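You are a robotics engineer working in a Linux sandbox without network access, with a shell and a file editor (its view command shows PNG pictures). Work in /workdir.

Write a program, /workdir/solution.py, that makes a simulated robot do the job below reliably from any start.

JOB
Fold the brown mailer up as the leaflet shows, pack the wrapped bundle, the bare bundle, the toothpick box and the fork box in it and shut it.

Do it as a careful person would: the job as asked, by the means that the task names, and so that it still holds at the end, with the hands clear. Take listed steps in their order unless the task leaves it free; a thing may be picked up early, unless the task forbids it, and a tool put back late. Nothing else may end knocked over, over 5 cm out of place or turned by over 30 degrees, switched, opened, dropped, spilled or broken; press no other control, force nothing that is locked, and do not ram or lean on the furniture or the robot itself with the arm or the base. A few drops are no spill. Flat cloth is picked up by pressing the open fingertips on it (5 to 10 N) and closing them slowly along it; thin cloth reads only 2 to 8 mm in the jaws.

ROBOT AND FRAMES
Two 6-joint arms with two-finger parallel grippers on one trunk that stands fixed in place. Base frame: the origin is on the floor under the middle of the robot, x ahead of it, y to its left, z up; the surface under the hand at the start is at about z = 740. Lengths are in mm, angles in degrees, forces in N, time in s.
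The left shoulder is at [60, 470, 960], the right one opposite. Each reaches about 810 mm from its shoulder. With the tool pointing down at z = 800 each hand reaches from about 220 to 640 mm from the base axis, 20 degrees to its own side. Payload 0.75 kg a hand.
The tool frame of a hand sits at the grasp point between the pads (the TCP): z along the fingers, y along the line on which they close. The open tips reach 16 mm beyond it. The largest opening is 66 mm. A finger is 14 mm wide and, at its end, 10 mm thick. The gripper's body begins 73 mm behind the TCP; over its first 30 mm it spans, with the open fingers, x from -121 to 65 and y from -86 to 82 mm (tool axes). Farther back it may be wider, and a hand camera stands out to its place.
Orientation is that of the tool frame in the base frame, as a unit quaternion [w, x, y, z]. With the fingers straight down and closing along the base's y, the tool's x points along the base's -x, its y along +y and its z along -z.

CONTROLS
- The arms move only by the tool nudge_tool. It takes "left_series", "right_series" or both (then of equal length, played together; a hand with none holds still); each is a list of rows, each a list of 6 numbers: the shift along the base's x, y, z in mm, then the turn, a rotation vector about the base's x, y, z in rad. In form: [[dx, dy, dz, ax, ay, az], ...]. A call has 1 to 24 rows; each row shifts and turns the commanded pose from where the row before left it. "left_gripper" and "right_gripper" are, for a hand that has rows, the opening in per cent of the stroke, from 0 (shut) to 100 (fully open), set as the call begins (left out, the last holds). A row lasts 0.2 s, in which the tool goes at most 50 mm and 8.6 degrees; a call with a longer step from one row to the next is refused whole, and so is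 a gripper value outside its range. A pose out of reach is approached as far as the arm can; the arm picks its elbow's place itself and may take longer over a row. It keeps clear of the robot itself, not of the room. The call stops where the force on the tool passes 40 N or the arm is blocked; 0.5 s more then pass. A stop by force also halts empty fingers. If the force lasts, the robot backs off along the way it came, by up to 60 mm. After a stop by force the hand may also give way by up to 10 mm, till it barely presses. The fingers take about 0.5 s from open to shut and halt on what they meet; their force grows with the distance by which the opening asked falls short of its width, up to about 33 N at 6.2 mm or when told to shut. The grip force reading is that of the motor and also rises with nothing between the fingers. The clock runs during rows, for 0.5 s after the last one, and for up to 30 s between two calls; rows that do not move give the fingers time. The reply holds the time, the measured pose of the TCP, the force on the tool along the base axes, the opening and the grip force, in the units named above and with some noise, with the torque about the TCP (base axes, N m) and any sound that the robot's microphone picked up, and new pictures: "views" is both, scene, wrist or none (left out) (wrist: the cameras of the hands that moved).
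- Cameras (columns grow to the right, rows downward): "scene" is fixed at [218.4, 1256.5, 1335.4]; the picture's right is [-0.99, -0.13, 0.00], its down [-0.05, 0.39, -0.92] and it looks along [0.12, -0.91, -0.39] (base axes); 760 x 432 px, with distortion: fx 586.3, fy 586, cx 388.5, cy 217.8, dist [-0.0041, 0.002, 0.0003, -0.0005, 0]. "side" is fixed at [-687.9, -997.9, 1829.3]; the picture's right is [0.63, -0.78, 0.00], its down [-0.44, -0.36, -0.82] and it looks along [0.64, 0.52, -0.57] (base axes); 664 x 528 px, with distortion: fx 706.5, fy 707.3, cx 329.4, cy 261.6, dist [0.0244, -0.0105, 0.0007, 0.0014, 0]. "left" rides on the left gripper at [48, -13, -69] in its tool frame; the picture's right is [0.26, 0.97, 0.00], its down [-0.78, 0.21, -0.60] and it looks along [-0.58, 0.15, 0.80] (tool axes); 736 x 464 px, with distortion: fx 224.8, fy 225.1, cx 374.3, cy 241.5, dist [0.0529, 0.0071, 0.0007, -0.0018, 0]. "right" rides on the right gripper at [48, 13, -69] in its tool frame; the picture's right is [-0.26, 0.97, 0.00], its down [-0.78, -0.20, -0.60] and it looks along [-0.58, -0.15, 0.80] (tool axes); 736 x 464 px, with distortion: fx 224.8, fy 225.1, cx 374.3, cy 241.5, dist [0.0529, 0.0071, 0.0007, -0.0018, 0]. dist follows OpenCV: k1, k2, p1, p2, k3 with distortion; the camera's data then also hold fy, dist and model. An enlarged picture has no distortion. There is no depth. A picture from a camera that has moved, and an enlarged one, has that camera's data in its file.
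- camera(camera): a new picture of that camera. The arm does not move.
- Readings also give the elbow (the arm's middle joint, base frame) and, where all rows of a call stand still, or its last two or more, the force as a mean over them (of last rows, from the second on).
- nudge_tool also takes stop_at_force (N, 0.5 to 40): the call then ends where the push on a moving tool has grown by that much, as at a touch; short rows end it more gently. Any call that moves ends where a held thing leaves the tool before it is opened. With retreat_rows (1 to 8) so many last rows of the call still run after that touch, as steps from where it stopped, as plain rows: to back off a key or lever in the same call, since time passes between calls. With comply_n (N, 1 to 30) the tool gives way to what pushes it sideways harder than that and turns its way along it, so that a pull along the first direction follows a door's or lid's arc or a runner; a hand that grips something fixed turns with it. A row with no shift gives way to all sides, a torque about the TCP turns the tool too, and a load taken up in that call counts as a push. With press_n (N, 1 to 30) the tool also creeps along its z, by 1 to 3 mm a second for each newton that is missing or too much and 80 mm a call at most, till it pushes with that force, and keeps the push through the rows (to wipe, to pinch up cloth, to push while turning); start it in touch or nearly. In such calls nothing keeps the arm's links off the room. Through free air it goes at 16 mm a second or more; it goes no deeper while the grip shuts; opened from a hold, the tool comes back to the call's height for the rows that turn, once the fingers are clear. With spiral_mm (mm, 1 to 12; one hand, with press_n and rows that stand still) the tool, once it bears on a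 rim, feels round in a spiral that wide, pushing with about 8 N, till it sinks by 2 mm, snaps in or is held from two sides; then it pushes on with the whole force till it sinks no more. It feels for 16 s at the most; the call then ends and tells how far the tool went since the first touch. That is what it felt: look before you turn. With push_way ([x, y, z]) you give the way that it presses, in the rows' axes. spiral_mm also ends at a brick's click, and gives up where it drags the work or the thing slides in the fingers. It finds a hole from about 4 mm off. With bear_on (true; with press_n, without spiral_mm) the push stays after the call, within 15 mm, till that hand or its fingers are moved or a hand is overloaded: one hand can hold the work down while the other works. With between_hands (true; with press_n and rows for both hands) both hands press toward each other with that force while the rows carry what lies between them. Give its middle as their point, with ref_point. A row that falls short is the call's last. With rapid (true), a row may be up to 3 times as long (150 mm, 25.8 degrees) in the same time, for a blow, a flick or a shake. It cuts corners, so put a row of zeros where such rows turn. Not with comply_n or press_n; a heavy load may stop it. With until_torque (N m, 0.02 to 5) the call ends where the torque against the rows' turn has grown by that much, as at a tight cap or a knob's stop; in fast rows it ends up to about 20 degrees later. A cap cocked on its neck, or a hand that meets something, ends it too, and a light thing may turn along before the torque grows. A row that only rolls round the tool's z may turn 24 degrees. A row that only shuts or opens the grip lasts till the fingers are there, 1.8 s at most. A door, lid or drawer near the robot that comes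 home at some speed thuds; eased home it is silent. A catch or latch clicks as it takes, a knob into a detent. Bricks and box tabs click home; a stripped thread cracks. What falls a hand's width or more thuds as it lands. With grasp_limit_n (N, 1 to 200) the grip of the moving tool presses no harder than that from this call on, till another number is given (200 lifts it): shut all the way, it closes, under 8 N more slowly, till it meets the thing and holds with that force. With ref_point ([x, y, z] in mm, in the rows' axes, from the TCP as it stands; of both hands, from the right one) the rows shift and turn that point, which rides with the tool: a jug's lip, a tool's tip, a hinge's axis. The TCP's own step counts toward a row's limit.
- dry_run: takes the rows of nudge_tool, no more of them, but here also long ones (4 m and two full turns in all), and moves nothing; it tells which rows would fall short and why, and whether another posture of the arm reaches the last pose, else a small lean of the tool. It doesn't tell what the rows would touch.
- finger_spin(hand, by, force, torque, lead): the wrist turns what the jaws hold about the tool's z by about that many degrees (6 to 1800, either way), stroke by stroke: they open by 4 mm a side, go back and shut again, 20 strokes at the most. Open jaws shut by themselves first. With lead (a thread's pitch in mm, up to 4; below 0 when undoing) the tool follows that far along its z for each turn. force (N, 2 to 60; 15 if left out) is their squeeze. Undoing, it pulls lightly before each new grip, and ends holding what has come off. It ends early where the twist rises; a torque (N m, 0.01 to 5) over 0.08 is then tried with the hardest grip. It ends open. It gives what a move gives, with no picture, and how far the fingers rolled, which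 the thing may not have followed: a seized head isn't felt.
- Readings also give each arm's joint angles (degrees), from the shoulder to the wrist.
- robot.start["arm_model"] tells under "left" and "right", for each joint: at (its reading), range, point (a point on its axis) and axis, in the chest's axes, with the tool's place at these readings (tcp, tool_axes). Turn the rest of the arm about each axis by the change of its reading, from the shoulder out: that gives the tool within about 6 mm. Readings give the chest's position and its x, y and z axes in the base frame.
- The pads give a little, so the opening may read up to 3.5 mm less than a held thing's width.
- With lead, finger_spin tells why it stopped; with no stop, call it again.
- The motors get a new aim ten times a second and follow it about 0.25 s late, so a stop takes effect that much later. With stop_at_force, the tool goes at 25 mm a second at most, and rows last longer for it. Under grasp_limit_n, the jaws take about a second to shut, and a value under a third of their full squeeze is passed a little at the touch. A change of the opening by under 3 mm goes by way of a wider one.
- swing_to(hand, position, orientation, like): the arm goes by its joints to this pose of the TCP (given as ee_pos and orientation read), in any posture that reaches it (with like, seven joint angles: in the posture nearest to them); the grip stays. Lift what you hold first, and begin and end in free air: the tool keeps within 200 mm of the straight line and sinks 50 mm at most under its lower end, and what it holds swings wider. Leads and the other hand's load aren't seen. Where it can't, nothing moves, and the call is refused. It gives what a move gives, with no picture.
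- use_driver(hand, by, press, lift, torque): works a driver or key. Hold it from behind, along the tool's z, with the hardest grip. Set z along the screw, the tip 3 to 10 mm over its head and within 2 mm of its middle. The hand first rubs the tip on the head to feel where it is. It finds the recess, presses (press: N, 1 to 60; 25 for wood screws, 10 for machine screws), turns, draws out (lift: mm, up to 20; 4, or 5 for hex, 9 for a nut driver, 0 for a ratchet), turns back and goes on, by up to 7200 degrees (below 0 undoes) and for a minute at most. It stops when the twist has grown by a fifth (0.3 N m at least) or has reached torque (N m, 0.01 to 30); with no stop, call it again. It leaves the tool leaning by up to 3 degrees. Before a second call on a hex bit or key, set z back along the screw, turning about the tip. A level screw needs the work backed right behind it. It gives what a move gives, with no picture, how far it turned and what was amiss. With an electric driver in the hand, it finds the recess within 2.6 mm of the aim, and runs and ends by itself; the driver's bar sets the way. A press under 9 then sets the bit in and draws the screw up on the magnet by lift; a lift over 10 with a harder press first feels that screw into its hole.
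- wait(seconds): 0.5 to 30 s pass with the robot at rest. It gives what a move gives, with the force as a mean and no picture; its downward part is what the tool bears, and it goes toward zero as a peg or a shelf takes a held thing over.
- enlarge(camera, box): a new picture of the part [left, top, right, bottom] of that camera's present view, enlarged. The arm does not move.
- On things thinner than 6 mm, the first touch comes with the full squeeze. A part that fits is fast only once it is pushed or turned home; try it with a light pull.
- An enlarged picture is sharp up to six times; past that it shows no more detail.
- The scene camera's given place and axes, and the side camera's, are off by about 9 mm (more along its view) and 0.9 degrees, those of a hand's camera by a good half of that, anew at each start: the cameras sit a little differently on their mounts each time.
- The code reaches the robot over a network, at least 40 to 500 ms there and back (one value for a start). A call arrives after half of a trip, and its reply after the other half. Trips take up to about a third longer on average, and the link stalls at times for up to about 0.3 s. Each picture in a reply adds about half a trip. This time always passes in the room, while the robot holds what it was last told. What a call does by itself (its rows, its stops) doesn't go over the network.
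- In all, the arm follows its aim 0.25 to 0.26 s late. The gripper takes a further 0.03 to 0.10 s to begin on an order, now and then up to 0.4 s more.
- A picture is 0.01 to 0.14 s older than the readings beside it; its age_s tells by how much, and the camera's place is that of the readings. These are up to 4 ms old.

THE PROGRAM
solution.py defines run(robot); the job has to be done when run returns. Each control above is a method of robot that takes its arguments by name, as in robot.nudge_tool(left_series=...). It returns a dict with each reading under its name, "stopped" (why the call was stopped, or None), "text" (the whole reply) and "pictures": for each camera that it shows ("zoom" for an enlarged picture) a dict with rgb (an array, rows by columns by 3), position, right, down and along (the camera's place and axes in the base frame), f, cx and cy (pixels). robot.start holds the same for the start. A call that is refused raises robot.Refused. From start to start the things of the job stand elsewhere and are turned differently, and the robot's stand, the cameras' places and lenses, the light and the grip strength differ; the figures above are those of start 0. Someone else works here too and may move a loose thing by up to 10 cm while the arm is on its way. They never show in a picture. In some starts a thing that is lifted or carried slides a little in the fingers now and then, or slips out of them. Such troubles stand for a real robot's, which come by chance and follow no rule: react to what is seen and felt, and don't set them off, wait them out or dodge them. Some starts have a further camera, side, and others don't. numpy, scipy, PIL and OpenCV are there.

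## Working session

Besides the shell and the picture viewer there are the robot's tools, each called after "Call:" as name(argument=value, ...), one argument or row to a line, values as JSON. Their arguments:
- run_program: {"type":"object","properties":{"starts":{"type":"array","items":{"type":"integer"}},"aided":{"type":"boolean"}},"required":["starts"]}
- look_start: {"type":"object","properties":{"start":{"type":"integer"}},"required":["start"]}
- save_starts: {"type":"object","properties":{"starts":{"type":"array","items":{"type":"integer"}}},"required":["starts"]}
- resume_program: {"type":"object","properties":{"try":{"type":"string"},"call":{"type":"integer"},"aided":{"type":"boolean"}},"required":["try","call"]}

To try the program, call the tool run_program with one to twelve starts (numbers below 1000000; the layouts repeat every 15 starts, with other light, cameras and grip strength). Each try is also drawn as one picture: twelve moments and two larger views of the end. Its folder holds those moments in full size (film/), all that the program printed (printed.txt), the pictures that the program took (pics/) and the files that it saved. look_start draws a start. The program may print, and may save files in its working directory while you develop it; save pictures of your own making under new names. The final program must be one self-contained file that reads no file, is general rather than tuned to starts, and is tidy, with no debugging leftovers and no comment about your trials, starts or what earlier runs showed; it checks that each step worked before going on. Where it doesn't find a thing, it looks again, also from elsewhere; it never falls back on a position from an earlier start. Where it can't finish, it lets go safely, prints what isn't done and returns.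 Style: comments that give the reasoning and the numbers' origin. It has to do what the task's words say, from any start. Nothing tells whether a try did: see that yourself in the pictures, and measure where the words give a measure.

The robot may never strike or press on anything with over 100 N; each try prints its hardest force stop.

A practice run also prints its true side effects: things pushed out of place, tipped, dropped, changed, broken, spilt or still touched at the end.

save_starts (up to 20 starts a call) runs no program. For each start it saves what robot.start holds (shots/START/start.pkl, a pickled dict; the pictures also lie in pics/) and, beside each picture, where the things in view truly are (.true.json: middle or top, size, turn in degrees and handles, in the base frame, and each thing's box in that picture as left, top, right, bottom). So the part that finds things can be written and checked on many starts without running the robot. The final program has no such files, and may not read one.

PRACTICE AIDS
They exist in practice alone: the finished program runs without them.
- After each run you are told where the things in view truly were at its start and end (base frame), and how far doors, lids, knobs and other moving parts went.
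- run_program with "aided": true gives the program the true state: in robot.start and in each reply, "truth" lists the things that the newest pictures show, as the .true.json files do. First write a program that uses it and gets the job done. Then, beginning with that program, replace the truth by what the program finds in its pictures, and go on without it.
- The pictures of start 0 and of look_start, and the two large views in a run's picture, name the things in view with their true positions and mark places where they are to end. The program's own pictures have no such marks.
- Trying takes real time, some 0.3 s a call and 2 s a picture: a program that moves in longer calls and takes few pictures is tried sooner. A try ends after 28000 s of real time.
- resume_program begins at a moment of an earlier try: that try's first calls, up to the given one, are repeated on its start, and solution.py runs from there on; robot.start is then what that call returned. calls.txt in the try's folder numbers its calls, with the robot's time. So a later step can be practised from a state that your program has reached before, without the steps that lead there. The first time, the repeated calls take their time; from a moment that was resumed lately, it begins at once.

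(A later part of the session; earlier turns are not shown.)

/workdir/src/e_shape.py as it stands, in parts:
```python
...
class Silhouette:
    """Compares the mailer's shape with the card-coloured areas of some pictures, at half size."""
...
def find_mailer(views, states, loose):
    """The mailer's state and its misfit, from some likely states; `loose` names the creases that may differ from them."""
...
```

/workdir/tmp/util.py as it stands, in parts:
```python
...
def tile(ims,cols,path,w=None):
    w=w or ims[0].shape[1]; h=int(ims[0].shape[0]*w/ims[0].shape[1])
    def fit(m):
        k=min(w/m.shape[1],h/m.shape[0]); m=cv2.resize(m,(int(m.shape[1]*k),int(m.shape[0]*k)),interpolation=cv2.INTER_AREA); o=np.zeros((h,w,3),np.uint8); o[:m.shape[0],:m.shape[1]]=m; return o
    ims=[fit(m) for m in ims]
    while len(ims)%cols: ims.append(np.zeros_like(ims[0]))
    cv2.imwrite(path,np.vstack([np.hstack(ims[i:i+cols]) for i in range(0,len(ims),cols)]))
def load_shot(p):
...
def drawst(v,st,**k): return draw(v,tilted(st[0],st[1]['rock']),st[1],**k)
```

```bash
cd /workdir; cat src/e_things.py src/k_pack.py
```

```text
# ---------------------------------------------------------------------------
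# The four things. Each is a painted cuboid; its frame has x along it and its origin in its middle.
# ---------------------------------------------------------------------------
# Colours as (warm, green) above the bare table's, read from wrist pictures, and the share to which blur may pale them.
COLOURS = {"table": (0.01, 0.005, 0), "brown": (0.58, 0.03, 0.36), "white": (-0.1, -0.035, 0.9), "purple": (-0.06, -0.22, 0.7),
           "bamboo": (0.52, 0.115, 0.5), "red": (0.86, -0.44, 0.6), "green": (-0.24, 0.36, 0.5),
           "yellow": (1.3, 0.45, 0.37), "blue": (-1.4, -0.1, 0.25)}
LABEL = len(COLOURS)


class Thing:
    def __init__(self, name, hand, size, body, mark, mark_span=None, dot=None):
        self.name, self.hand, self.size = name, hand, np.array(size, float)
        self.body, self.mark = list(COLOURS).index(body), list(COLOURS).index(mark)
        self.mark_span, self.dot = mark_span, dot

    def paint(self, points):
        """The colour numbers of points on the surface. The boxes bear a pale label inside a 4.5 mm rim."""
        x, y, z = points.T
        colour = np.full(len(points), self.body)
        top = z > self.size[2] / 2 - 0.01
        if self.mark_span:
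            colour[(x > self.mark_span[0]) & (x < self.mark_span[1])] = self.mark
        else:
            colour[top & (np.abs(points[:, :2]) < self.size[:2] / 2 - 4.5).all(1)] = LABEL
        if self.dot:
            colour[top & (np.hypot(x - self.dot, y) < 7.7)] = list(COLOURS).index("brown")
        return colour

    def hits(self, T, eye, rays):
        """Which rays meet the thing at the pose T, and the colours there."""
        o, d = (eye - T[:3, 3]) @ T[:3, :3], rays @ T[:3, :3] + 1e-9
        middle, half = -o / d, np.abs(self.size / 2 / d)
        enter = (middle - half).max(1)
        hit = (enter < (middle + half).min(1)) & (enter > 0)
        return hit, self.paint(o + enter[hit, None] * d[hit])

    def corners(self, T, room=0.0):
        signs = np.array([(x, y, z) for x in np.linspace(-1, 1, 9) for y in (-1, 1) for z in (-1, 1)])
        return apply(T, signs * (self.size / 2 + room))


# Sizes and markings (mm) as measured on rectified pictures, in the order of packing.
THINGS = [Thing("wrapped bundle", "left", (240, 26, 20), "white", "purple", (-121, -79), dot=-46.5),
          Thing("bare bundle", "right", (205, 25, 20), "bamboo", "red", (5, 35)),
          Thing("toothpick box", "left", (72, 40, 20), "green", "green"),
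          Thing("fork box", "right", (98, 40, 20), "yellow", "yellow")]


def colour_shares(view, pixels, tint):
    """For each pixel, how likely each colour is; all zero where it is too dark to tell."""
    chroma = np.stack([sample(view.warm, pixels), sample(view.green, pixels)], -1) - tint
    full, palest = np.hsplit(np.array(list(COLOURS.values()), np.float32), [2])
    nearest = np.clip(chroma @ full.T / (full ** 2).sum(1), palest[:, 0], 1)[..., None] * full
    odds = (1 + ((chroma[..., None, :] - nearest) ** 2).sum(-1) / 0.05 ** 2) ** -3
    return odds / odds.sum(-1, keepdims=True) * (sample(view.light, pixels) > view.dark - 0.3)[..., None]


class Match:
    """Scores poses of a thing, near some first ones, by the pixels that they would explain in some pictures."""

    def __init__(self, thing, views, poses, room):
        self.thing, self.parts = thing, []
        for view in views:
            pixels, depth = view.project(np.concatenate([thing.corners(T, room) for T in poses]))
            mask = np.zeros(view.size[::-1], np.uint8)
            if (depth > 10).any():
                cv2.fillConvexPoly(mask, cv2.convexHull(np.clip(pixels[depth > 10], -9999, 9999).astype(np.int32)), 1)
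            pixels = np.argwhere(mask)[:, ::-1].astype(float)
            pixels = pixels[np.random.default_rng(0).permutation(len(pixels))[:9000]]
            share = colour_shares(view, pixels, view.tint)
            lit = share.sum(1) > 0
            gain = np.column_stack([share - 0.4, -0.5 * share[:, thing.mark]])[lit]
            self.parts.append((view.pose[:3, 3], view.rays(pixels[lit]), gain))

    def gains(self, T):
        found = [(gain[hit, colour], colour) for eye, rays, gain in self.parts for hit, colour in [self.thing.hits(T, eye, rays)]]
        return [np.concatenate(column) for column in zip(*found)]

    def score(self, T):
        gain, colour = self.gains(T)
        return (gain * np.where(colour == self.thing.body, 1, 2)).sum()

    def quality(self, T, marks=True):
        """The lesser of the shares of the body and of the markings that have their colours."""
        gain, colour = self.gains(T)
        groups = [gain[colour == self.thing.body], gain[(colour != self.thing.body) & (colour != LABEL)]][:2 if marks and self.thing.mark_span else 1]
        return min(group.mean() + 0.4 if len(group) > 12 else 0.0 for group in groups)

    def refine(self, T, moves):
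        """The best pose within the span of these first moves (rows of shift and turn in the thing's frame)."""
        for scale in (1.0, 0.4):
            def moved(x):
                return T @ twist(scale * x @ moves)
            corner = np.vstack([np.zeros(len(moves)), np.eye(len(moves))])
            T = moved(minimize(lambda x: -self.score(moved(x)), corner[0], method="Nelder-Mead",
                               options={"initial_simplex": corner, "xatol": 0.05, "fatol": np.inf}).x)
        return T


LYING = np.diag(spread(6, 5))[[0, 1, 5]]
IN_JAWS = np.diag(spread(4, 3))[[0, 1, 2, 4]]


def find_thing(thing, view, level, guess=None):
    """The thing's pose, lying flat on that level, and how well it fits. The search starts at the guess, then
    at its marking's colour."""
    cell, corner = 2.5, np.array([220.0, -640.0])
    grid = np.stack(np.meshgrid(corner[0] + cell * np.arange(220), corner[1] + cell * np.arange(512), [level + thing.size[2]]), -1)[:, :, 0]
    pixels, depth = view.project(grid)
    marked = (colour_shares(view, pixels, view.tint)[..., thing.mark] > 0.5) & view.inside(pixels) & (depth > 20)
    _, _, stats, middles = cv2.connectedComponentsWithStats(cv2.dilate(marked.astype(np.uint8), np.ones((5, 5), np.uint8)))
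    firsts = [] if guess is None else [guess]
    for k in 1 + np.argsort(-stats[1:, cv2.CC_STAT_AREA])[:3]:
        centre = np.append(corner + cell * middles[k], level + thing.size[2] / 2)
        turns = [pose(rot(EZ, yaw), centre) @ pose(p=-np.mean(thing.mark_span or 0) * EX) for yaw in range(0, 360, 5)]
        firsts.append(max(turns, key=Match(thing, [view], turns, 0).score))
    best = (None, 0.0)
    for T in firsts:
        match = Match(thing, [view], [T], 16)
        T = match.refine(T, LYING)
        best = max(best, (T, match.quality(T)), key=lambda found: found[1])
        if best[1] > 0.7:
            break
    return best


# ---------------------------------------------------------------------------
# Packing
# ---------------------------------------------------------------------------
# For each thing: where its middle ends (X, Y), the level it lies on, and how far the hand leans back to keep
# its rail off the upright lid. The bundles lie side by side and the boxes across them, clear of tuck and wings.
PLACES = ((33, 0, CARD, 30), (-2, 0, CARD, 13), (15, 58, CARD + 20, 22), (15, -45, CARD + 20, 22))
# A carried thing's middle (X, Z): 45 mm over the walls, as it may slide and tilt in the jaws.
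CARRY_X, CARRY_Z = -15.0, 105.0


class Packer(Sides):
    def seek(self, thing):
        """Looks down on the table, first on the thing's own side and then from other places."""
        for x, y in ((390, 370), (310, 300), (470, 440), (330, 520)):
            for hand in (thing.hand, other(thing.hand)):
                self.move({hand: hand_pose((x, SIDE[hand] * y, TABLE + 235), -EZ, -EX)}, speed=170, grip={hand: OPEN}, free=[hand])
                T, quality = find_thing(thing, self.hand_view(hand), TABLE)
                LOG("seek", thing.name, hand, quality, THING_ERR(self, thing, T))
                if quality > 0.4:
                    return T
        raise Trouble(f"the {thing.name} is nowhere to be seen")

    def grasp(self, thing, T):
        """The hand across the thing's middle, its camera toward the robot. Far out it leans back to reach."""
        way = T[:3, 0] * np.sign(T[0, 0])
        lean = np.radians(np.interp(T[0, 3], (400, 600), (0, 18)))
        return hand_pose(T[:3, 3] - (7 - PAD_X * np.sin(lean)) * EZ, np.tan(lean) * way - EZ, -way), way

    def pick(self, hand, thing, T):
        """Comes down on the thing in two steps, with a look at each. Returns its pose in the tool frame."""
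        step = 0
        for _ in range(6):
            G, way = self.grasp(thing, T)
            back, up = ((min(60, T[0, 3] - 290), 105), (0, 38))[step]
            self.move({hand: pose(p=up * EZ - back * way) @ G}, grip={hand: thing.size[1] + 22}, free=[hand], pause=1)
            seen, quality = find_thing(thing, self.hand_view(hand), TABLE, T)
            LOG(" look", step, quality, THING_ERR(self, thing, seen))
            if quality < 0.5:
                return None
            moved, T = np.linalg.norm(seen[:3, 3] - T[:3, 3]), seen
            step = step + 1 if moved < (30, 8)[step] else 0
            if step == 2:
                break
        else:
            return None
        G = self.grasp(thing, T)[0]
        self.move({hand: [pose(p=22 * EZ) @ G, G, (G, -5 * EZ), (G, -1.5 * EZ)]}, speed=50)
        self.set_grip(hand, 0)
        held = inv(self.arms[hand].pose) @ T
        LOG(" gripped", held[:3, 3], self.arms[hand].opening, THING_ERR(self, thing, T))
        if not self.holds(hand, thing):
            self.set_grip(hand, thing.size[1] + 22)
            return None
        return held

    def in_jaws(self, hand, thing, held):
        """The thing's pose in the tool frame, measured anew: it may have slid."""
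        view, tool = self.hand_view(hand), self.arms[hand].pose
        match = Match(thing, [view], [tool @ held], 18)
        T = match.refine(tool @ held, IN_JAWS)
        LOG(" in jaws", match.quality(T, False), (inv(tool) @ T)[:3, 3], np.degrees(untwist(inv(tool @ held) @ T)[4]), THING_ERR(self, thing, T))
        return inv(tool) @ T if match.quality(T, False) > 0.55 else held

    def carrying(self, hand, held, x, y, z, lean):
        """The hand's pose that puts the thing along the mailer's Y with its middle there, camera outward."""
        level = pose(self.at(hand, (0, 0, 0), (np.tan(np.radians(lean)), 0, -1), EY)[:3, :3], apply(self.frame, (x, y, z)))
        return level @ pose(np.diag(np.sign(np.diag(held)[:3]))) @ inv(held)

    def route(self, hand, thing, held):
        """From where the hand grips the thing to above the table beside the mailer. The thing goes low, where a slip
        does no harm, and turns only once its ends sweep 35 mm clear of the lid's wing."""
        G, side = self.arms[hand].goal, SIDE[hand] * max(275, WING_END + 35 + thing.size[0] / 2)
        outward = SIDE[hand] * max(0, abs(side) - abs(apply(inv(self.frame), tip_of(G))[1]))
        return [G, self.shifted(G, 0, 0, 45), self.shifted(G, 0, outward, 45),
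                *(self.carrying(hand, held, CARRY_X - 10, side, z, 12) for z in (60, CARRY_Z))]

    def put(self, hand, thing, held, place, route):
        x, y, level, lean = place
        s, c = np.sin(np.radians(lean)), np.cos(np.radians(lean))
        width, height = thing.size[1:] / 2
        self.move({hand: route[1]}, speed=60)
        self.move({hand: route[2:] + [self.carrying(hand, held, CARRY_X, y, z, 12) for z in (CARRY_Z, 85)]}, speed=130, free=[hand])
        held = self.in_jaws(hand, thing, held)
        # The thing comes down on its near edge and tips flat from there when the jaws open.
        depth = max(width * s + height * c + 2, (width + PAD_Y + 3) * s + (TIP[2] - held[2, 3]) * c + 1)
        low = (x - width + width * c - height * s, y, level + depth)
        self.move({hand: [self.carrying(hand, held, CARRY_X, y, 80, 12),
                          self.carrying(hand, held, low[0] - 6, y, low[2] + 8, lean - 3), self.carrying(hand, held, *low, lean)]}, speed=60)
        self.let_go(hand, thing)

    def let_go(self, hand, thing):
        self.set_grip(hand, thing.size[1] + 6)
        self.move({hand: self.back_off(hand, 25)}, speed=40)

    def holds(self, hand, thing):
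        return abs(self.arms[hand].opening - thing.size[1] + 1.5) < 3.5

    def put_back(self, hand, thing, held, route):
        """Lays a thing down where it was taken, by the way it came."""
        y = apply(inv(self.frame), tip_of(self.arms[hand].pose))[1]
        self.move({hand: [self.carrying(hand, held, CARRY_X, y, CARRY_Z, 12), *route[:0:-1], self.shifted(route[0], 0, 0, 3)]}, speed=80)
        self.let_go(hand, thing)

    def lies_inside(self, hand, thing, place):
        """Looks into the mailer, then at the mailer itself, and tells whether the thing lies in it."""
        x, y, level, _ = place
        self.move({hand: self.at(hand, (-30, 45 + SIDE[hand] * y, 115), (0.2, 0, -1), EY)}, grip={hand: thing.size[1] + 6})
        view = self.hand_view(hand)
        T, quality = max((find_thing(thing, view, TABLE + level, self.frame @ pose(rot(EZ, yaw), (x, y, level + thing.size[2] / 2)))
                          for yaw in (90, -90)), key=lambda found: found[1])
        self.inspect()
        LOG(" placed", quality, None if T is None else (inv(self.frame) @ T)[:3, 3], THING_ERR(self, thing, T))
        return quality > 0.4 and (np.abs(thing.corners(inv(self.frame) @ T)[:, :2]) < (HALF_DEPTH + 5, HALF_LENGTH)).all()

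    def pack(self, thing, place):
        for attempt in range(5):
            LOG("STEP", thing.name, "t=%.0f" % self.reply["time_s"])
            self.park(*HANDS)
            T = self.seek(thing)
            hand = "left" if T[1, 3] > self.frame[1, 3] else "right"
            route = None
            try:
                held = self.pick(hand, thing, T)
                if held is None:
                    self.move({hand: pose(p=60 * EZ) @ self.arms[hand].goal})
                    continue
                route = self.route(hand, thing, held)
                self.put(hand, thing, held, place, route)
            except Trouble as halt:
                LOG("HALT", halt, apply(inv(self.frame), tip_of(self.arms[hand].pose)), THING_ERR(self, thing, None))
                SAVE(self, "packhalt")
                if route and self.holds(hand, thing):
                    self.put_back(hand, thing, held, route)
                self.withdraw()
                self.inspect()
                self.travel({hand: self.at(hand, (-30, 200, 130), (0.2, 0, -1), EY)})
            if self.lies_inside(hand, thing, place):
                return
        raise Trouble(f"the {thing.name} is not packed")
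```

```bash
cd /workdir; cat src/f_arm.py src/d_view.py src/e_shape.py
```

```text
# ---------------------------------------------------------------------------
# Moving the arms
# ---------------------------------------------------------------------------
# A joint rests behind its command by sag and friction. In degrees, fitted to logged free moves:
# SAG per N m of the arm's own weight, and DRAG plus LOAD_DRAG per N m against the way it last turned.
SAG = np.array([0, 0.2, 0.083, 0.3, 0.18, 0])
DRAG = np.array([0.17, 0.62, 0.0, 0.15, 0.28, 0.18])
LOAD_DRAG = np.array([0, 0.08, 0.15, 0, 0, 0])
GIVE = 1 / np.array([2.4, 4.6, 4.0, 0.9, 1.4, 0.3])       # degrees per N m from outside
NO_PUSH = np.zeros(3)


class Arm:
    """Turns wanted true poses into commanded ones, and readings into true poses."""

    def __init__(self, start, hand):
        self.name = hand
        self.chain = Chain(start, hand)
        self.offset = np.zeros(6)        # true joint angles less their readings
        view = View(start["pictures"][hand])
        self.tint = table_tint(view)
        self.given_mount = inv(read_pose(start, hand)) @ view.given
        self.mount = self.given_mount    # the camera in the tool frame
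        self.update(start)
        self.trim = np.zeros(6)          # what is learnt of the lag beyond the fitted figures
        self.out_of_step = False         # whether the robot's commanded pose may differ from `sent`
        self.rebase()

    def update(self, reply):
        self.joints = self.chain.inverse(read_pose(reply, self.name), reply[self.name + "_joint angles"][5] < 0)
        self.opening = reply[self.name + "_opening"]
        self.force = np.array(reply[self.name + "_ft_force"])

    @property
    def pose(self):
        return self.chain.forward(self.joints + self.offset)

    @property
    def goal(self):
        return self.chain.forward(self.aim + self.offset)

    def weight_torque(self, q):
        """N m at each joint, from rough link masses (kg) of an arm of this size."""
        T, axes, points = self.chain.frames(q)
        elbow, wrist = points[2], points[3]
        links = ((0.8, 0.69 * elbow + 0.31 * points[0], 2), (0.32, 0.65 * elbow + 0.35 * wrist, 3),
                 (0.41, 0.15 * elbow + 0.85 * wrist, 4), (0.72, apply(T, [-8, 0, -100]), 6))
        torque = np.zeros(6)
        for mass, centre, carried_by in links:
            torque[:carried_by] += (np.cross(centre - points, -0.00981 * mass * EZ) * axes).sum(1)[:carried_by]
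        return torque

    def command(self, q):
        load = self.weight_torque(q)
        T, axes, points = self.chain.frames(q)
        effort = (np.cross(tip_of(T) - points, self.push / 1000) * axes).sum(1)
        friction = self.heading * (DRAG + LOAD_DRAG * np.abs(load - effort))
        return self.chain.forward(q - SAG * load + GIVE * effort + friction + self.trim)

    def rebase(self, pushing=False):
        """At the start and after a stop the robot is told to stay just where it is. A call that ends on a row
        out of reach leaves it pushing, with a command that can only be found again in free air."""
        self.aim = self.joints.copy()    # the readings that the last row asked for
        if pushing:
            self.out_of_step = True
        else:
            self.heading = np.zeros(6)   # -1..1: which way each joint last turned
            self.push = NO_PUSH          # N that the fingertips are to put on what they touch
        self.sent = self.command(self.aim)

    def row(self, joints, push):
        """The row that brings the arm to these true joint angles, pushing there with that force."""
        q = joints - self.offset
        self.heading = np.clip(self.heading + (q - self.aim) / 0.15, -1, 1)
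        self.aim, self.push = q, push
        before, self.sent = self.sent, self.command(q)
        return [*(self.sent[:3, 3] - before[:3, 3]), *logm(self.sent[:3, :3] @ before[:3, :3].T)]


def hand_pose(place, along, across, point=TIP):
    """The TCP pose with the tool's `point` at `place`, the fingers pointing `along`, the camera toward `across`."""
    z = unit(along)
    x = unit(across - z * np.dot(across, z))
    R = np.column_stack([x, np.cross(z, x), z])
    return pose(R, place - R @ point)


class Rig:
    """Both arms, moved together along paths of true poses."""

    def __init__(self, robot):
        self.robot = robot
        self.arms = {hand: Arm(robot.start, hand) for hand in HANDS}
        self.reply = robot.start

    def move(self, paths, speed=120.0, grip=None, free=(), pause=0, **options):
        """Runs each hand through its list of poses, or of (pose, push); the k-th ones are reached together.

        Hands named in `free` end in free air, so what they miss their aim by is learnt as trim.
        """
        paths = {hand: [w if isinstance(w, tuple) else (w, NO_PUSH) for w in (path if isinstance(path, list) else [path])]
                 for hand, path in paths.items()}
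        plan = {hand: [(arm.aim + arm.offset, arm.push)] for hand, arm in self.arms.items()}
        for k in range(max(map(len, paths.values()), default=1)):
            legs, rows = {}, 1
            for hand, arm in self.arms.items():
                a, pushed = plan[hand][-1]
                b, push = a, pushed
                if k < len(paths.get(hand, ())):
                    T, push = paths[hand][k]
                    if arm.chain.margin(T) < 0:
                        raise Trouble(f"the {hand} arm does not reach far enough")
                    b = arm.chain.inverse(T)
                legs[hand] = a, b, pushed, push
                # A row lasts 0.2 s and changes a push by 3 N at most.
                rows = max(rows, arm.chain.length(a, b) / (0.2 * speed), np.linalg.norm(push - pushed) / 3)
            for hand, (a, b, pushed, push) in legs.items():
                plan[hand] += [(self.arms[hand].chain.between(a, b, s), pushed + s * (push - pushed))
                               for s in steps(0, 1, 1 / (rows - 0.05))]
        plan = {hand: rows[1:] + rows[-1:] * pause for hand, rows in plan.items()}
        PLAN(self, plan, speed, grip)
        rows = []
        for step in zip(plan["left"], plan["right"]):
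            row = np.array([self.arms[hand].row(*aim) for hand, aim in zip(HANDS, step)])
            # Where joints turn back, the allowance for friction can carry a row past its limits (50 mm, 0.15 rad).
            parts = int(max(np.linalg.norm(row[:, :3], axis=1).max() / 49, np.linalg.norm(row[:, 3:], axis=1).max() / 0.147)) + 1
            rows += [row / parts] * parts
        for first in range(0, len(rows), 24):
            call = {hand + "_series": np.array(rows[first:first + 24])[:, k].tolist() for k, hand in enumerate(HANDS)}
            if first == 0:
                call.update({hand + "_gripper": float(np.clip(100 * mm / OPEN, 0, 100)) for hand, mm in (grip or {}).items()})
            self.take(self.robot.nudge_tool(**call, **options))
            TRACE(self, HANDS)
            if self.reply["stopped"] or "hand out of reach" in self.reply["text"]:
                for arm in self.arms.values():
                    arm.rebase(pushing=not self.reply["stopped"])
                raise Halt(self.reply["stopped"] or "an arm fell short")
        for hand in free:
            arm = self.arms[hand]
            if arm.out_of_step:
                arm.sent, arm.out_of_step = arm.command(arm.joints), False
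            else:
                arm.trim += 0.6 * np.clip(arm.aim - arm.joints, -0.6, 0.6)

    def take(self, reply):
        self.reply = reply
        self.clicks = getattr(self, "clicks", 0) + sum(line.count("click") for line in reply["text"].split("\n") if line.startswith("heard"))
        for arm in self.arms.values():
            arm.update(reply)

    def wait(self, seconds):
        for part in np.diff([*range(0, seconds, 30), seconds]):
            self.take(self.robot.wait(seconds=float(part)))

    def set_grip(self, hand, mm):
        """The fingers take up to a second, delays included; rows that stand still give them that time."""
        self.move({}, grip={hand: mm}, pause=3)

    def back_off(self, hand, mm):
        """The pose that far back along the fingers."""
        return self.arms[hand].goal @ pose(p=(0, 0, -mm))


# ---------------------------------------------------------------------------
# Pictures
# ---------------------------------------------------------------------------
class View:
    """One picture, made free of distortion, with its camera's pose (x right, y down, z along)."""

    def __init__(self, picture):
        rgb = np.ascontiguousarray(picture["rgb"], np.uint8)
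        self.K = np.array([[picture["f"], 0, picture["cx"]], [0, picture.get("fy", picture["f"]), picture["cy"]], [0, 0, 1]])
        if picture.get("dist") is not None:
            rgb = cv2.undistort(rgb, self.K, np.array(picture["dist"], float))
        axes = np.array([picture["right"], picture["down"], picture["along"]], float).T
        self.given = pose(Rotation.from_matrix(axes).as_matrix(), picture["position"])
        self.pose = self.given
        self.rgb = rgb
        self.size = np.array(rgb.shape[1::-1])
        # Logarithms turn shade and colour cast into plain offsets; the 6 tames the grain in the dark.
        log = np.log(cv2.GaussianBlur(rgb.astype(np.float32), (0, 0), 0.7) + 6)
        self.light = log.mean(2)
        self.warm = log[..., 0] - log[..., 2]
        self.green = log[..., 1] - (log[..., 0] + log[..., 2]) / 2
        self.bright = np.percentile(self.light, 90)
        self.dark = self.bright - 1.15

    def project(self, points, camera=None):
        c = apply(inv(self.pose if camera is None else camera), points)
        depth = np.maximum(c[..., 2:], 1.0)
        return c[..., :2] / depth * self.K[[0, 1], [0, 1]] + self.K[:2, 2], c[..., 2]

    def rays(self, pixels):
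        xy = (np.asarray(pixels, float) - self.K[:2, 2]) / self.K[[0, 1], [0, 1]]
        return np.concatenate([xy, np.ones_like(xy[..., :1])], -1) @ self.pose[:3, :3].T

    def on_plane(self, pixels, z):
        rays = self.rays(pixels)
        return self.pose[:3, 3] + rays * ((z - self.pose[2, 3]) / rays[..., 2:])

    def inside(self, pixels, border=0):
        return ((pixels >= border) & (pixels <= self.size - 1 - border)).all(-1)


def sample(image, pixels):
    pixels = np.asarray(pixels, np.float32)
    if not pixels.size:
        return np.zeros(pixels.shape[:-1] + image.shape[2:], image.dtype)
    flat = pixels.reshape(-1, pixels.shape[-2], 2)
    return cv2.remap(image, flat[..., 0], flat[..., 1], cv2.INTER_LINEAR,
                     borderMode=cv2.BORDER_REPLICATE).reshape(pixels.shape[:-1] + image.shape[2:])


def cast(poses, origin, rays):
    """For rays from one origin: the first panel hit (-1: none), and at what multiple of the ray."""
    first = np.full(rays.shape[:-1], -1)
    reach = np.full(rays.shape[:-1], np.inf)
    for k, name in enumerate(NAMES):
        T = poses[name]
        o, d = (origin - T[:3, 3]) @ T[:3, :3], rays @ T[:3, :3]
        t = -o[2] / np.where(np.abs(d[..., 2]) < 1e-9, 1e-9, d[..., 2])
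        hit = (t > 0) & (t < reach) & (panel_at(o + t[..., None] * d) == k)
        first[hit], reach[hit] = k, t[hit]
    return first, reach


def dense_outline(name):
    corners = np.array(PANELS[name][3], float)
    points = [a + s * (b - a) for a, b in zip(corners, np.roll(corners, -1, 0)) for s in steps(0, 1, 25 / np.linalg.norm(b - a))]
    return np.column_stack([points, np.zeros(len(points))])


OUTLINES = {name: dense_outline(name) for name in NAMES}


def tilted(frame, degrees):
    """The floor's frame when it is raised about the back crease."""
    return frame @ turn_about(np.array([HALF_DEPTH, 0, CARD / 2]), EY, degrees)


def moved(state, name, by):
    """A state (frame on the table, angles) with one thing changed. "rock" is the floor's tilt about the back crease;
    "lift" raises the floor while the back wall stays."""
    frame, angles = state
    if name in ("x", "y", "yaw"):
        return frame @ pose(rot(EZ, by * (name == "yaw")), (by * (name == "x"), by * (name == "y"), 0)), angles
    return frame, {**angles, **{part: angles[part] + by for part in (("rock", "back") if name == "lift" else (name,))}}


class Silhouette:
    """Compares the mailer's shape with the card-coloured areas of some pictures, at half size."""

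    def __init__(self, views, frame):
        self.views, self.maps = views, []
        for view in views:
            warm, green = view.warm[::2, ::2] - view.tint[0], view.green[::2, ::2] - view.tint[1]
            # The card tints its own shadow, the more the deeper that is; the robot is darker than any shaded table.
            light = view.light[::2, ::2] - view.bright
            least = np.interp(light, (-1.3, -1.0, -0.8, -0.5), (0.45, 0.36, 0.27, 0.19))
            card = (warm > least) & (warm < 0.8) & (np.abs(green - 0.02) < 0.09)
            ground = (warm < least - 0.03) & (light > -0.88)
            size = 2 * np.linalg.norm(view.pose[:3, 3] - frame[:3, 3]) / view.K[0, 0]
            self.maps.append((card.astype(np.float32) - ground, size))

    def masks(self, state):
        poses = panel_poses(tilted(state[0], state[1]["rock"]), state[1])
        points = np.concatenate([apply(poses[name], OUTLINES[name]) for name in NAMES])
        ends = np.cumsum([len(OUTLINES[name]) for name in NAMES])[:-1]
        for view, (card, _) in zip(self.views, self.maps):
            mask = np.zeros(card.shape, np.uint8)
            for outline in np.split(np.clip(view.project(points)[0] * 4, -30000, 30000).astype(np.int32), ends):
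                cv2.fillPoly(mask, [outline], 1, shift=3)
            yield mask

    def score(self, state):
        """The area of card that the shape covers, less that of other things (mm^2)."""
        return sum(card[mask > 0].sum() * size ** 2 for mask, (card, size) in zip(self.masks(state), self.maps))

    def misfit(self, state):
        """The share of a 20 mm band on either side of the shape's outline that has the wrong colour."""
        wrong = seen = 0.0
        for mask, (card, size) in zip(self.masks(state), self.maps):
            depth = (cv2.distanceTransform(mask, cv2.DIST_L2, 3) - cv2.distanceTransform(1 - mask, cv2.DIST_L2, 3)) * size
            band = (np.abs(depth) > 4) & (np.abs(depth) < 20)
            wrong += (card * depth < 0)[band].sum() * size ** 2
            seen += (card != 0)[band].sum() * size ** 2
        return wrong / seen if seen > 3000 else 1.0

    def search(self, state, ranges):
        """Scans one unknown after another, ever more finely. A change must gain 25 mm^2 for each mm or degree,
        so what no picture shows stays as expected."""
        change = dict.fromkeys(ranges, 0.0)
        for scale in (1, 0.6, 0.25, 0.08):
            for name, reach in ranges.items():
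                tries = [by for by in np.arange(-6, 7) / 6 * scale * reach if by == 0 or self.possible(moved(state, name, by), name)]
                by = max(tries, key=lambda by: self.score(moved(state, name, by)) - 25 * abs(change[name] + by))
                state, change[name] = moved(state, name, by), change[name] + by
        return state

    @staticmethod
    def possible(state, name):
        angles = state[1]
        return -2 <= angles.get("rock" if name == "lift" else name, 0) <= 140 and angles["rock"] <= max(angles["back"], 0) + 5


def find_mailer(views, states, loose):
    """The mailer's state and its misfit, from some likely states; `loose` names the creases that may differ from them."""
    shape = Silhouette(views, states[0][0])

    def search(state, reach, wide):
        names = ["lift" if name == "back" and state[1]["rock"] > 4 else name for name in loose]
        place = {"x": reach, "y": reach, "yaw": reach / 3}
        return shape.search(state, {**place, **dict.fromkeys(names, 30)} if wide else {**dict.fromkeys(names, 30), **place})
    best = search(states[0], 18, False)
    for reach, wide, enough in ((18, False, 0.015), (60, True, 0.03), (120, True, 0.06)):
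        if shape.misfit(best) > enough:
            others = [search(state, reach, wide) for state in (states + [best] if wide else states[1:])]
            best = max([best] + others, key=lambda state: shape.score(state) + 600 * (state is best))
    frame, angles = best
    raised = angles["rock"] > 4
    angle_sd = {name: 5.0 if name in loose else 3.0 if name in ("front", "back") and angles[name] > 10 else 1.0 for name in HINGES}
    fit = Fit(views, tilted(frame, angles["rock"]), angles, spread(4, (0.1, 3, 1.5)) if raised else spread((4, 4, 0.3), (0.1, 0.3, 1.5)),
              angle_sd, [spread(1.5, 0.25 if view.K[0, 0] < 400 else 0.03) for view in views], (8, 5, 3, 3))
    rock = np.degrees(np.arcsin(-fit.frame[2, 0])) * raised
    frame = fit.frame @ inv(tilted(np.eye(4), rock))
    state = on_table(*frame[:2, 3], yaw_of(frame)), {**fit.angles, "rock": rock}
    return state, shape.misfit(state)
```

```bash
cd /workdir; timeout 500 python3 tmp/dry.py 11 2>&1 | tail -15; ls runs/082_start319 runs/082_start319/pics | head -80; tail -25 runs/082_start319/log.txt | cut -c1-260
```

```text
STEP right wing t=1551
  NEAR fold_wing:hold_front:28 #411 L cube/tuck 0@2/3
  NEAR fold_wings:fold_wing:55 #420 L cube/tuck 0@11/15
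STEP left wing t=1624
  NEAR fold_wing:hold_front:28 #431 R cube/tuck 0@2/3
  NEAR fold_wings:fold_wing:55 #441 R cube/tuck 0@11/15
STEP right wing t=1708
  NEAR fold_wing:hold_front:28 #451 L cube/tuck 0@2/3
  NEAR fold_wings:fold_wing:55 #460 L cube/tuck 0@11/15
STEP left wing t=1781
  NEAR fold_wing:hold_front:28 #471 R cube/tuck 0@2/3
  NEAR fold_wings:fold_wing:55 #481 R cube/tuck 0@11/15
  NEAR shut:set_backstop:87 #491 R d405/table 22@8/9
  NEAR <module>:shut:188 #531 R d405/table 22@0/13
calls 532 time 2016.5999999999979
runs/082_start319:
calls.txt
ck_019.pkl
ck_028.pkl
ck_087.pkl
ck_112.pkl
ck_137.pkl
ck_189.pkl
ck_242.pkl
film
film.png
log.txt
pics
printed.txt
shot_028.pkl
shot_047.pkl
shot_062.pkl
shot_087.pkl
shot_112.pkl
shot_137.pkl
shot_189.pkl
shot_242.pkl
shot_264.pkl
snap_01.jpg
solution.py

runs/082_start319/pics:
000_left.json
000_left.png
000_right.json
000_right.png
000_scene.json
000_scene.png
000_side.json
000_side.png
002_left.json
002_left.png
003_right.json
003_right.png
006_left.json
006_left.png
007_right.json
007_right.png
010_left.json
010_left.png
011_right.json
011_right.png
013_left.json
013_left.png
014_right.json
014_right.png
017_left.json
017_left.png
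018_right.json
018_right.png
020_left.json
020_left.png
021_right.json
021_right.png
023_zoom.json
023_zoom.png
033_left.json
033_left.png
034_right.json
034_right.png
035_zoom.json
035_zoom.png
060_right.json
060_right.png
061_zoom.json
061_zoom.png
080_left.json
080_left.png
081_zoom.json
081_zoom.png
110_left.json
110_left.png
111_right.json
111_right.png
112_zoom.json
 gripped [-1.3 -0.6 8.7] 25.20 off [-1  0  0] -0 t0
 in jaws 0.68 [-2.1 0.5 11.0] -0.38 off [ 3 -1 -1] 0 t12
LOOK #264 0.021 [370.8 48.5] 4.2 err [1.3 -0.7] 0.3 Ltop=83/88 Linner=95/91 | | 368,48,741/4/0
 placed 0.71 [33.7 -1.5 13.0] off [ 4 -1  0] 1 t0
STEP bare bundle t=801
seek bare bundle right 0.46 off [37 -9  0] 1 t0
 look 0 0.43 off [-1 -1  0] -0 t0
STEP bare bundle t=811
seek bare bundle right 0.56 off [-1 -2  0] 1 t0
 look 0 0.47 off [-1 -1  0] -0 t0
STEP bare bundle t=819
seek bare bundle right 0.40 off [-2 -3  0] 1 t0
seek bare bundle left 0.00 true [ 129 -364   10] yaw -96 tilt 0
seek bare bundle right 0.46 off [-1 -2  0] -0 t0
 look 0 0.41 off [-1 -1  0] 0 t0
STEP bare bundle t=832
seek bare bundle right 0.50 off [-3 -2  0] 1 t0
 look 0 0.47 off [-1 -1  0] 0 t0
STEP bare bundle t=840
seek bare bundle right 0.36 off [37 -8  0] 0 t0
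seek bare bundle left 0.00 true [ 129 -364   10] yaw -96 tilt 0
seek bare bundle right 0.42 off [ 0 -2  0] -0 t0
 look 0 0.39 off [-1  0  0] -1 t0
TROUBLE the bare bundle is not packed
SNAP 1 trouble  L [0.9 0.3 2.1] op65.9 R [1.0 -0.0 0.2] op46.5
```

```bash
cd /workdir; ls runs/082_start319/pics | tail -50 | grep png; cat tmp/util.py; cat tmp/t40.py; tail -30 runs/082_start319/calls.txt | cut -c1-120
```

```text
282_right.png
283_zoom.png
286_left.png
289_left.png
291_left.png
297_left.png
302_left.png
304_left.png
305_right.png
306_zoom.png
309_right.png
311_right.png
316_right.png
318_right.png
322_right.png
324_left.png
326_right.png
328_right.png
332_right.png
334_right.png
338_right.png
340_left.png
342_right.png
344_right.png
346_zoom.png
import json, glob, pickle, sys
sys.path.insert(0,'/workdir/tmp')
for _f in sorted(glob.glob('/workdir/src/[a-y]_*.py')): exec(compile(open(_f).read(),_f,'exec'))
np.set_printoptions(precision=2,suppress=True,linewidth=200)
def loadpic(p):
    j=json.load(open(p[:-4]+'.json')); j['rgb']=cv2.imread(p)[...,::-1]; return j
def true_frame(things):
    T={t['name']:t for t in things}
    c=np.array(T['brown mailer']['centre'][:2]); yaw=np.radians(T['brown mailer']['yaw']+90)
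    F={'left inner wall':(0,201),'right inner wall':(0,-201),'left outer wall':(0,137.2),'right outer wall':(0,-137.2),'left wall top':(0,194.4),'right wall top':(0,-194.4),'front wall':(-55.5,0),'back wall':(55.5,0),'left front ear':(-84.7,133.8),'right front ear':(-84.7,-133.8),'left back ear':(84.7,133.8),'right back ear':(84.7,-133.8)}
    A=[(0,0)];B=[c]
    for n,p in F.items():
        if 'brown mailer '+n in T: A.append(p);B.append(T['brown mailer '+n]['pivot'][:2])
    A=np.array(A,float);B=np.array(B,float); a=A-A.mean(0); b=B-B.mean(0)
    yaw=np.arctan2((a[:,0]*b[:,1]-a[:,1]*b[:,0]).sum(),(a*b).sum()); R=rot(EZ,np.degrees(yaw))
    return pose(R,np.append(B.mean(0)-R[:2,:2]@A.mean(0),740))
def draw(view,frame,angles,im=None,col=(0,255,0),scale=1):
    if im is None: im=cv2.resize(np.ascontiguousarray(view.rgb[...,::-1]),None,fx=scale,fy=scale,interpolation=cv2.INTER_CUBIC)
    P=panel_poses(frame,angles)
    for n in NAMES:
        c=np.array(PANELS[n][3],float); pts=np.concatenate([np.linspace(a,b,12) for a,b in zip(c,np.roll(c,-1,0))])
        W=apply(P[n],np.c_[pts,np.zeros(len(pts))]); uv,d=view.project(W)
        k,t=cast(P,view.pose[:3,3],W-view.pose[:3,3]); vis=(t>0.985)&(d>5)
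        uv=(uv+0.5)*scale-0.5
        for i in range(len(uv)-1):
            if vis[i] and vis[i+1] and np.abs(uv[i:i+2]).max()<5000: cv2.line(im,tuple(np.round(uv[i]*8).astype(int)),tuple(np.round(uv[i+1]*8).astype(int)),col,1,cv2.LINE_AA,3)
    return im
def tile(ims,cols,path,w=None):
    w=w or ims[0].shape[1]; h=int(ims[0].shape[0]*w/ims[0].shape[1])
    def fit(m):
        k=min(w/m.shape[1],h/m.shape[0]); m=cv2.resize(m,(int(m.shape[1]*k),int(m.shape[0]*k)),interpolation=cv2.INTER_AREA); o=np.zeros((h,w,3),np.uint8); o[:m.shape[0],:m.shape[1]]=m; return o
    ims=[fit(m) for m in ims]
    while len(ims)%cols: ims.append(np.zeros_like(ims[0]))
    cv2.imwrite(path,np.vstack([np.hstack(ims[i:i+cols]) for i in range(0,len(ims),cols)]))
def load_shot(p):
    d=pickle.load(open(p,'rb')); V=[]
    for v in d['views']:
        K=v['K']; T=v['pose']
        w=View(dict(rgb=cv2.imdecode(v['png'],1),f=K[0,0],fy=K[1,1],cx=K[0,2],cy=K[1,2],right=T[:3,0],down=T[:3,1],along=T[:3,2],position=T[:3,3])); w.tint=v['tint']; V.append(w)
    d['V']=V; d['tangles']={**d['states'][0][1],**{k:v for k,v in d['true'].items() if k in HINGES}}
    m=[t for t in (d['truth'] or []) if t['name']=='brown mailer']
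    if m:
        m=m[0]; rock=m['tilt']; d['tangles']['rock']=rock
        if rock>3:
            R=rot(EZ,(m['yaw']+180)%180-90); d['tframe']=d['bias']@pose(R,np.append(m['centre'][:2],740))@pose(p=(-55.5*(1-np.cos(np.radians(rock))),0,0))
        else: d['tframe']=d['bias']@true_pose(d)
    return d
def drawst(v,st,**k): return draw(v,tilted(st[0],st[1]['rock']),st[1],**k)
exec(open('/workdir/tmp/util.py').read())
import os
for p in sorted(glob.glob('runs/080_start314/pics/*_left.png'))[-2:]:
    v=View(loadpic(p)); v0=View(loadpic('runs/080_start314/pics/000_left.png')) if os.path.exists('runs/080_start314/pics/000_left.png') else v
    tint=table_tint(v0); w=v.warm-tint[0]; g=v.green-tint[1]
    m=(w>0.2)&(v.light>v.bright-0.4)
    n,lab,st,c=cv2.connectedComponentsWithStats(m.astype(np.uint8))
    print(p,tint)
    for k in range(1,n):
        if st[k,4]>30: print(st[k],np.percentile(w[lab==k],(10,50,90)),np.median(g[lab==k]),np.median(v.rgb[lab==k],0))
cv2.imwrite('tmp/p.png',v.rgb[...,::-1])
274 817.2 s nudge_tool
275 817.2 s camera
276 819.0 s nudge_tool
277 820.6 s nudge_tool
278 822.9 s nudge_tool
279 822.9 s camera
280 824.9 s nudge_tool
281 825.0 s camera
282 826.6 s nudge_tool
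283 826.7 s camera
284 829.8 s nudge_tool
285 829.9 s camera
286 831.7 s nudge_tool
287 833.5 s nudge_tool
288 835.6 s nudge_tool
289 835.6 s camera
290 838.2 s nudge_tool
291 838.3 s camera
292 840.1 s nudge_tool
293 841.8 s nudge_tool
294 843.8 s nudge_tool
295 843.9 s camera
296 845.8 s nudge_tool
297 845.9 s camera
298 847.5 s nudge_tool
299 847.6 s camera
300 850.5 s nudge_tool
301 850.6 s camera
302 852.3 s nudge_tool
303 852.4 s enlarge
```

```bash
cd /workdir; tail -12 runs/082_start330/log.txt | cut -c1-300; cat tmp/v_shot.py; cat src/i_walls.py
```

```text
STEP fold the front and back walls t=138
LOOK #64 0.095 [385.5 30.9] 0.1 back=31/31 rock=32/-99 | | 389,32,771/1/31
HALT the front edge has not stayed up
LOOK #74 0.047 [386.9 28.7] 0.0 front=-0/1 back=31/30 rock=32/-99 | 
CK 74 real 355
STEP fold the front and back walls t=190
LOOK #81 0.094 [386.1 30.9] 0.0 back=31/30 rock=32/-99 | 
HALT the front edge has not stayed up
LOOK #91 0.047 [386.7 28.9] 0.1 front=-1/1 back=31/30 rock=31/-99 | | 389,32,770/1/31
CK 91 real 439
TROUBLE could not fold the front and back walls
SNAP 1 trouble  L [-0.7 0.3 -0.9] op66.0 R [0.8 -1.1 0.3] op65.6
exec(open('/workdir/tmp/util.py').read())
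ims=[]
for a in sys.argv[1:]:
    r,n=a.split(':'); d=load_shot(glob.glob('/workdir/runs/%s/shot_%03d.pkl'%(r.replace('_','_start'),int(n)))[0]); V=d['V']; P=[v.pose for v in V]
    S=Silhouette(V,d['states'][0][0]); T=(d['tframe'],d['tangles']); print(a,'truth misfit %.3f'%S.misfit(T))
    st,mis=find_mailer(V,d['states'],d['loose']); print(mis,{k:round(v) for k,v in st[1].items() if abs(v-d['tangles'][k])>3})
    for v,p,(m,_) in zip(V,P,S.maps):
        im=drawst(v,st,col=(0,0,255)); v.pose=p; im=drawst(v,T,im=im)
        ims.append(im)
tile(ims,2 if len(ims)<=6 else 3,'/workdir/tmp/p.png',736 if len(ims)<=6 else 520)


FACE = np.array([PAD_X, 0, TIP[2]])      # the lower edge of the shut fingers' face on the camera's side
UPRIGHT = 68.0
STRIDE = 46.0


class Walls(Cell):
    def hold_down(self, hand, T, force=15.0):
        """Sets the shut fingers on the card at the pose T and presses."""
        self.move({hand: pose(p=25 * EZ) @ T}, grip={hand: 0}, free=[hand])
        self.move({hand: [T, (T, -force * EZ)]}, speed=30)

    def lift_edge(self, hand, crease, radius, rest, top, push):
        """Raises a panel by its cut edge from the angle `rest` to `top`, while the other hand holds the mailer.
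        `crease` lies on the table with x from that edge to the crease. Returns the function that goes on along the arc.

        No finger gets under card that lies flat. So one of the spread fingers butts the edge and takes it 10 mm up by
        friction; the hand rolls till the other finger's end is 6 mm below the card, and that one takes over as a ramp.
        """
        holder, way = other(hand), crease[:3, 0]
        held, press = self.arms[holder].goal, self.arms[holder].push
        half, level, low = STRIDE / 2 + PAD_Y, 0.0, np.degrees(10 / radius)

        def finger(angle, lean, roll=0.0, yaw=0.0, corner=0, up=6.0, gap=0.0):
            R = rot(EZ, -yaw) @ rot(EY, -lean) @ rot(EX, roll) @ np.diag([1.0, -1, -1])
            place = (-radius * np.cos(np.radians(angle)) - gap, corner * half, radius * np.sin(np.radians(angle)) + level)
            return crease @ pose(R, place - R @ (FACE - corner * half * EY - up * EZ))

        def bear(poses, forces, rise, speed):
            forces = np.broadcast_to(forces, len(poses))
            self.move({hand: [(T, force * way + rise * EZ) for T, force in zip(poses, forces)],
                       holder: [(held, press - 0.6 * force * way) for force in forces]}, speed=speed)

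        def arc(angles, forces, rise=1.0):
            bear([finger(a, min(a - 1, 24), up=np.interp(a, (22, 45), (6, 8))) for a in angles], forces, rise, 40)

        def first(angle, gap=0.0, roll=-2):
            return finger(angle, -5, roll, 3, 1, 0, gap)

        def ahead():
            """Without card to bear on, each newton of the push carries the fingers about 2.5 mm on."""
            return (tip_of(self.arms[hand].pose) - tip_of(self.arms[hand].goal)) @ way

        def walk():
            nonlocal level, radius
            self.move({hand: first(low, 9)}, speed=60, grip={hand: STRIDE}, free=[hand])
            self.move({hand: [first(0, 7), (first(0, 7), -7 * EZ)]}, speed=20)
            level = np.clip(apply(self.arms[hand].pose, FACE - half * EY)[2] - TABLE, -6, 4)
            self.move({hand: [(first(0, 7), -2 * EZ), (first(0), -2 * EZ)]}, speed=15)
            bear([first(0)], push, -1, 10)
            LOG("butt", level, ahead())
            if ahead() > 1.5 * push:
                return False
            radius -= np.clip(ahead(), -3, 3)
            bear([first(0.9 * low), first(low, roll=5.3), finger(low, -5, 5.3, 0, 1, 0), finger(low, -5, 5.3, -3, -1)], push, 0, 20)
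            bear([finger(1.2 * low, 0, 0, -3, -1), finger(1.6 * low, 4)], push, 0.5, 40)
            LOG("lift", ahead(), ANG(self.reply))
            return ahead() < 1.5 * push
        if rest > 6:
            self.move({hand: finger(rest, min(rest - 1, 24), gap=14)}, speed=60, grip={hand: STRIDE}, free=[hand])
            bear([finger(rest, min(rest - 1, 24))], push / 2, 0, 15)
        else:
            for _ in range(4):
                if walk():
                    break
                bear([finger(2 * low, 0), finger(2 * low, 0, gap=14)], 0, 0, 40)
            else:
                raise Halt("an edge keeps slipping off the fingers")
        angles = steps(max(rest, 1.6 * low), top, 5)
        arc(angles, np.interp(angles, (10, 30), (0.7 * push, push - 3)))
        return arc

    def berth(self):
        """Where the flat blank is worked on: the left hand just reaches its back wall, and the robot's stand leaves
        the right one room at its front edge. Sideways it moves 10 mm at most, for the things that lie beside it."""
        y = self.frame[1, 3]
        return on_table(383, y + np.clip(30 - y, -10, 10), 0)

    def raise_front_edge(self):
        hold = self.at("left", (103, 45, CARD), (0, -0.15, -1))
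        self.travel({"left": pose(p=70 * EZ) @ hold, "right": self.at("right", (-125, 110, 110), across=EX)})
        self.hold_down("left", hold)
        self.angles["rock"] = rest = self.angles["back"]
        if rest > 28:
            return
        self.move({"right": self.at("right", (-130, 0, 50 + 2 * rest), across=EX)})
        arc = self.lift_edge("right", self.frame @ pose(p=HALF_DEPTH * EX), HALF_DEPTH + 112, rest, 66, 6)
        self.wait(20)
        arc(steps(66, 34, 5), 1, 0)
        self.move({"right": self.shifted(self.arms["right"].goal, -22, 0, -5)}, speed=25)

    def fold_front_wall(self):
        def grip(angle, frame, x=-86.0):
            return self.on("right", "front", {"front": angle}, (x, 95, 0), (1, -0.22, 0), EY, frame=frame)

        def slanted(tilt, x):
            raised = tilted(self.frame, tilt)
            front = panel_poses(raised, self.angles)["front"]
            return front @ turn_about(np.array([-99.0, 0, 0]), EY, max(0, 22 - rest)) @ inv(front) @ grip(rest, raised, x)
        rest, tilt = self.angles["front"], max(self.angles["rock"], 35)
        self.move({"right": slanted(tilt, -132)}, grip={"right": 60}, free=["right"])
        if not self.look(["right"], {"rock": tilt, "back": tilt}) or self.angles["rock"] < 26:
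            raise Halt("the front edge has not stayed up")
        flat, rest, tilt = self.frame, self.angles["front"], self.angles["rock"]
        home = on_table(361, flat[1, 3], 4)
        self.move({"right": [slanted(tilt, -128), slanted(tilt, -86)]}, speed=60)
        self.pinch("right")
        self.move({"left": [self.arms["left"].goal, self.back_off("left", 50), self.at("left", (0, 230, 170))]})
        first = max(rest, 40)
        self.move({"right": [grip(a, tilted(flat, tilt)) for a in steps(max(rest, 22), first, 8)]}, speed=50)
        self.move({"right": [(grip(first + s * (80 - first), tilted(flat, tilt * (1 - s))), -4 * EZ) for s in steps(0, 1, 0.2)]}, speed=50)
        self.move({"right": [(grip(80 + 25 * s, blend(flat, home, s)), -3 * EZ) for s in steps(0, 1, 0.2)]}, speed=50)
        self.frame = home
        self.angles.update(rock=0.0, front=80.0)
        self.move({"right": [(grip(a, home), -6 * EZ) for a in steps(105, 131, 6)]}, speed=50)
        self.wait(40)
        self.move({"right": [grip(a, home) for a in steps(131, 80, 8)]}, speed=50)

    def pinch(self, hand):
        """Shuts the jaws on card, on which they read 1.6 to 2.8 mm."""
        self.set_grip(hand, 0)
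        LOG("pinch", self.arms[hand].opening, ANG(self.reply))
        if not 0.8 < self.arms[hand].opening < 8:
            raise Halt("the jaws missed the card")

    def fold_back_wall(self):
        def grip(angle, y=102.0, roll=0.0):
            return self.on("left", "tuck", {"back": angle}, (242, y, 0), -EY, (1, 0, -roll))
        # A little high and rolled, the hand keeps its rail and bracket 10 mm above the things on the table.
        self.move({"left": [grip(self.angles["back"] + 25, 200), grip(self.angles["back"] + 4, 150, 0.12)]}, grip={"left": 60}, free=["left"])
        if not self.look(["left"], {"back": self.angles["back"], "front": 80.0}, tolerance=0.15) or self.angles["back"] < 20:
            raise Halt("the lid is not where it can be gripped")
        rest = self.angles["back"] + 6
        self.move({"left": [grip(rest - 2, 145, 0.12), grip(rest - 2, roll=0.12), grip(rest)]}, speed=60)
        self.pinch("left")
        self.set_grip("right", 24)
        self.move({"right": self.back_off("right", 55)})
        self.move({"right": self.at("right", (0, 40, 85), (0.25, 0, -1), EX)}, grip={"right": 0})
        self.hold_down("right", self.at("right", (0, 25, CARD), (0.25, 0, -1), EX))
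        self.move({"left": [grip(a) for a in steps(rest, 90, 6)]}, speed=60)
        self.move({"left": [(grip(90), -8 * EZ)], "right": [self.arms["right"].goal]}, speed=60)
        self.move({"right": [self.back_off("right", 70), self.at("right", (-60, 260, 130), across=(0, 1, 0))]})
        self.angles["back"] = 77.0
        self.move({"left": [(grip(a), -8 * EZ) for a in steps(90, 133, 6)]}, speed=60)
        LOG(ANG(self.reply))
        self.wait(40)
        self.move({"left": [(grip(a), -4 * EZ) for a in steps(133, 80, 6)]}, speed=60)
        self.move({"left": grip(80)})
        self.set_grip("left", 50)
        self.move({"left": self.back_off("left", 60)})
        self.move({"left": self.shifted(self.arms["left"].goal, -100, 60, 0)})

    def fold_long_walls(self):
        if self.angles["front"] < UPRIGHT or self.angles["rock"] > 4:
            if self.angles["front"] < 20 and self.angles["back"] < 45 and not self.lies_at(self.berth(), 20, 6):
                self.line_up(self.berth())
            self.raise_front_edge()
            self.fold_front_wall()
        else:
            T = self.at("right", (22, 25, CARD), (0, -0.2, -1), EX)
            self.travel({"right": pose(p=130 * EZ) @ T, "left": self.at("left", (0, 230, 170))})
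            self.hold_down("right", T)
        self.fold_back_wall()
```

```bash
cd /workdir; cat > tmp/t42.py <<'E'
exec(open('/workdir/tmp/util.py').read())
ims=[cv2.imread('runs/082_start319/pics/%s.png'%n) for n in ('309_right','311_right','338_right','344_right')]
tile(ims,2,'tmp/q.png',736)
E
python3 tmp/t42.py; python3 - <<'E'
exec(open('/workdir/tmp/util.py').read())
d=load_shot('/workdir/runs/082_start330/shot_081.pkl'); V=d['V']
st,mis=find_mailer(V,d['states'],d['loose']); S=Silhouette(V,d['states'][0][0]); print(mis)
ims=[]
for v,(m,_) in zip(V,S.maps):
    ims.append(drawst(v,st,col=(0,0,255))); mm=cv2.resize(((m+1)*127).astype(np.uint8),None,fx=2,fy=2); ims.append(drawst(v,st,im=cv2.cvtColor(mm,cv2.COLOR_GRAY2BGR),col=(0,0,255)))
tile(ims,2,'/workdir/tmp/p.png',736)
E
```

```text
0.09366902967900173
```

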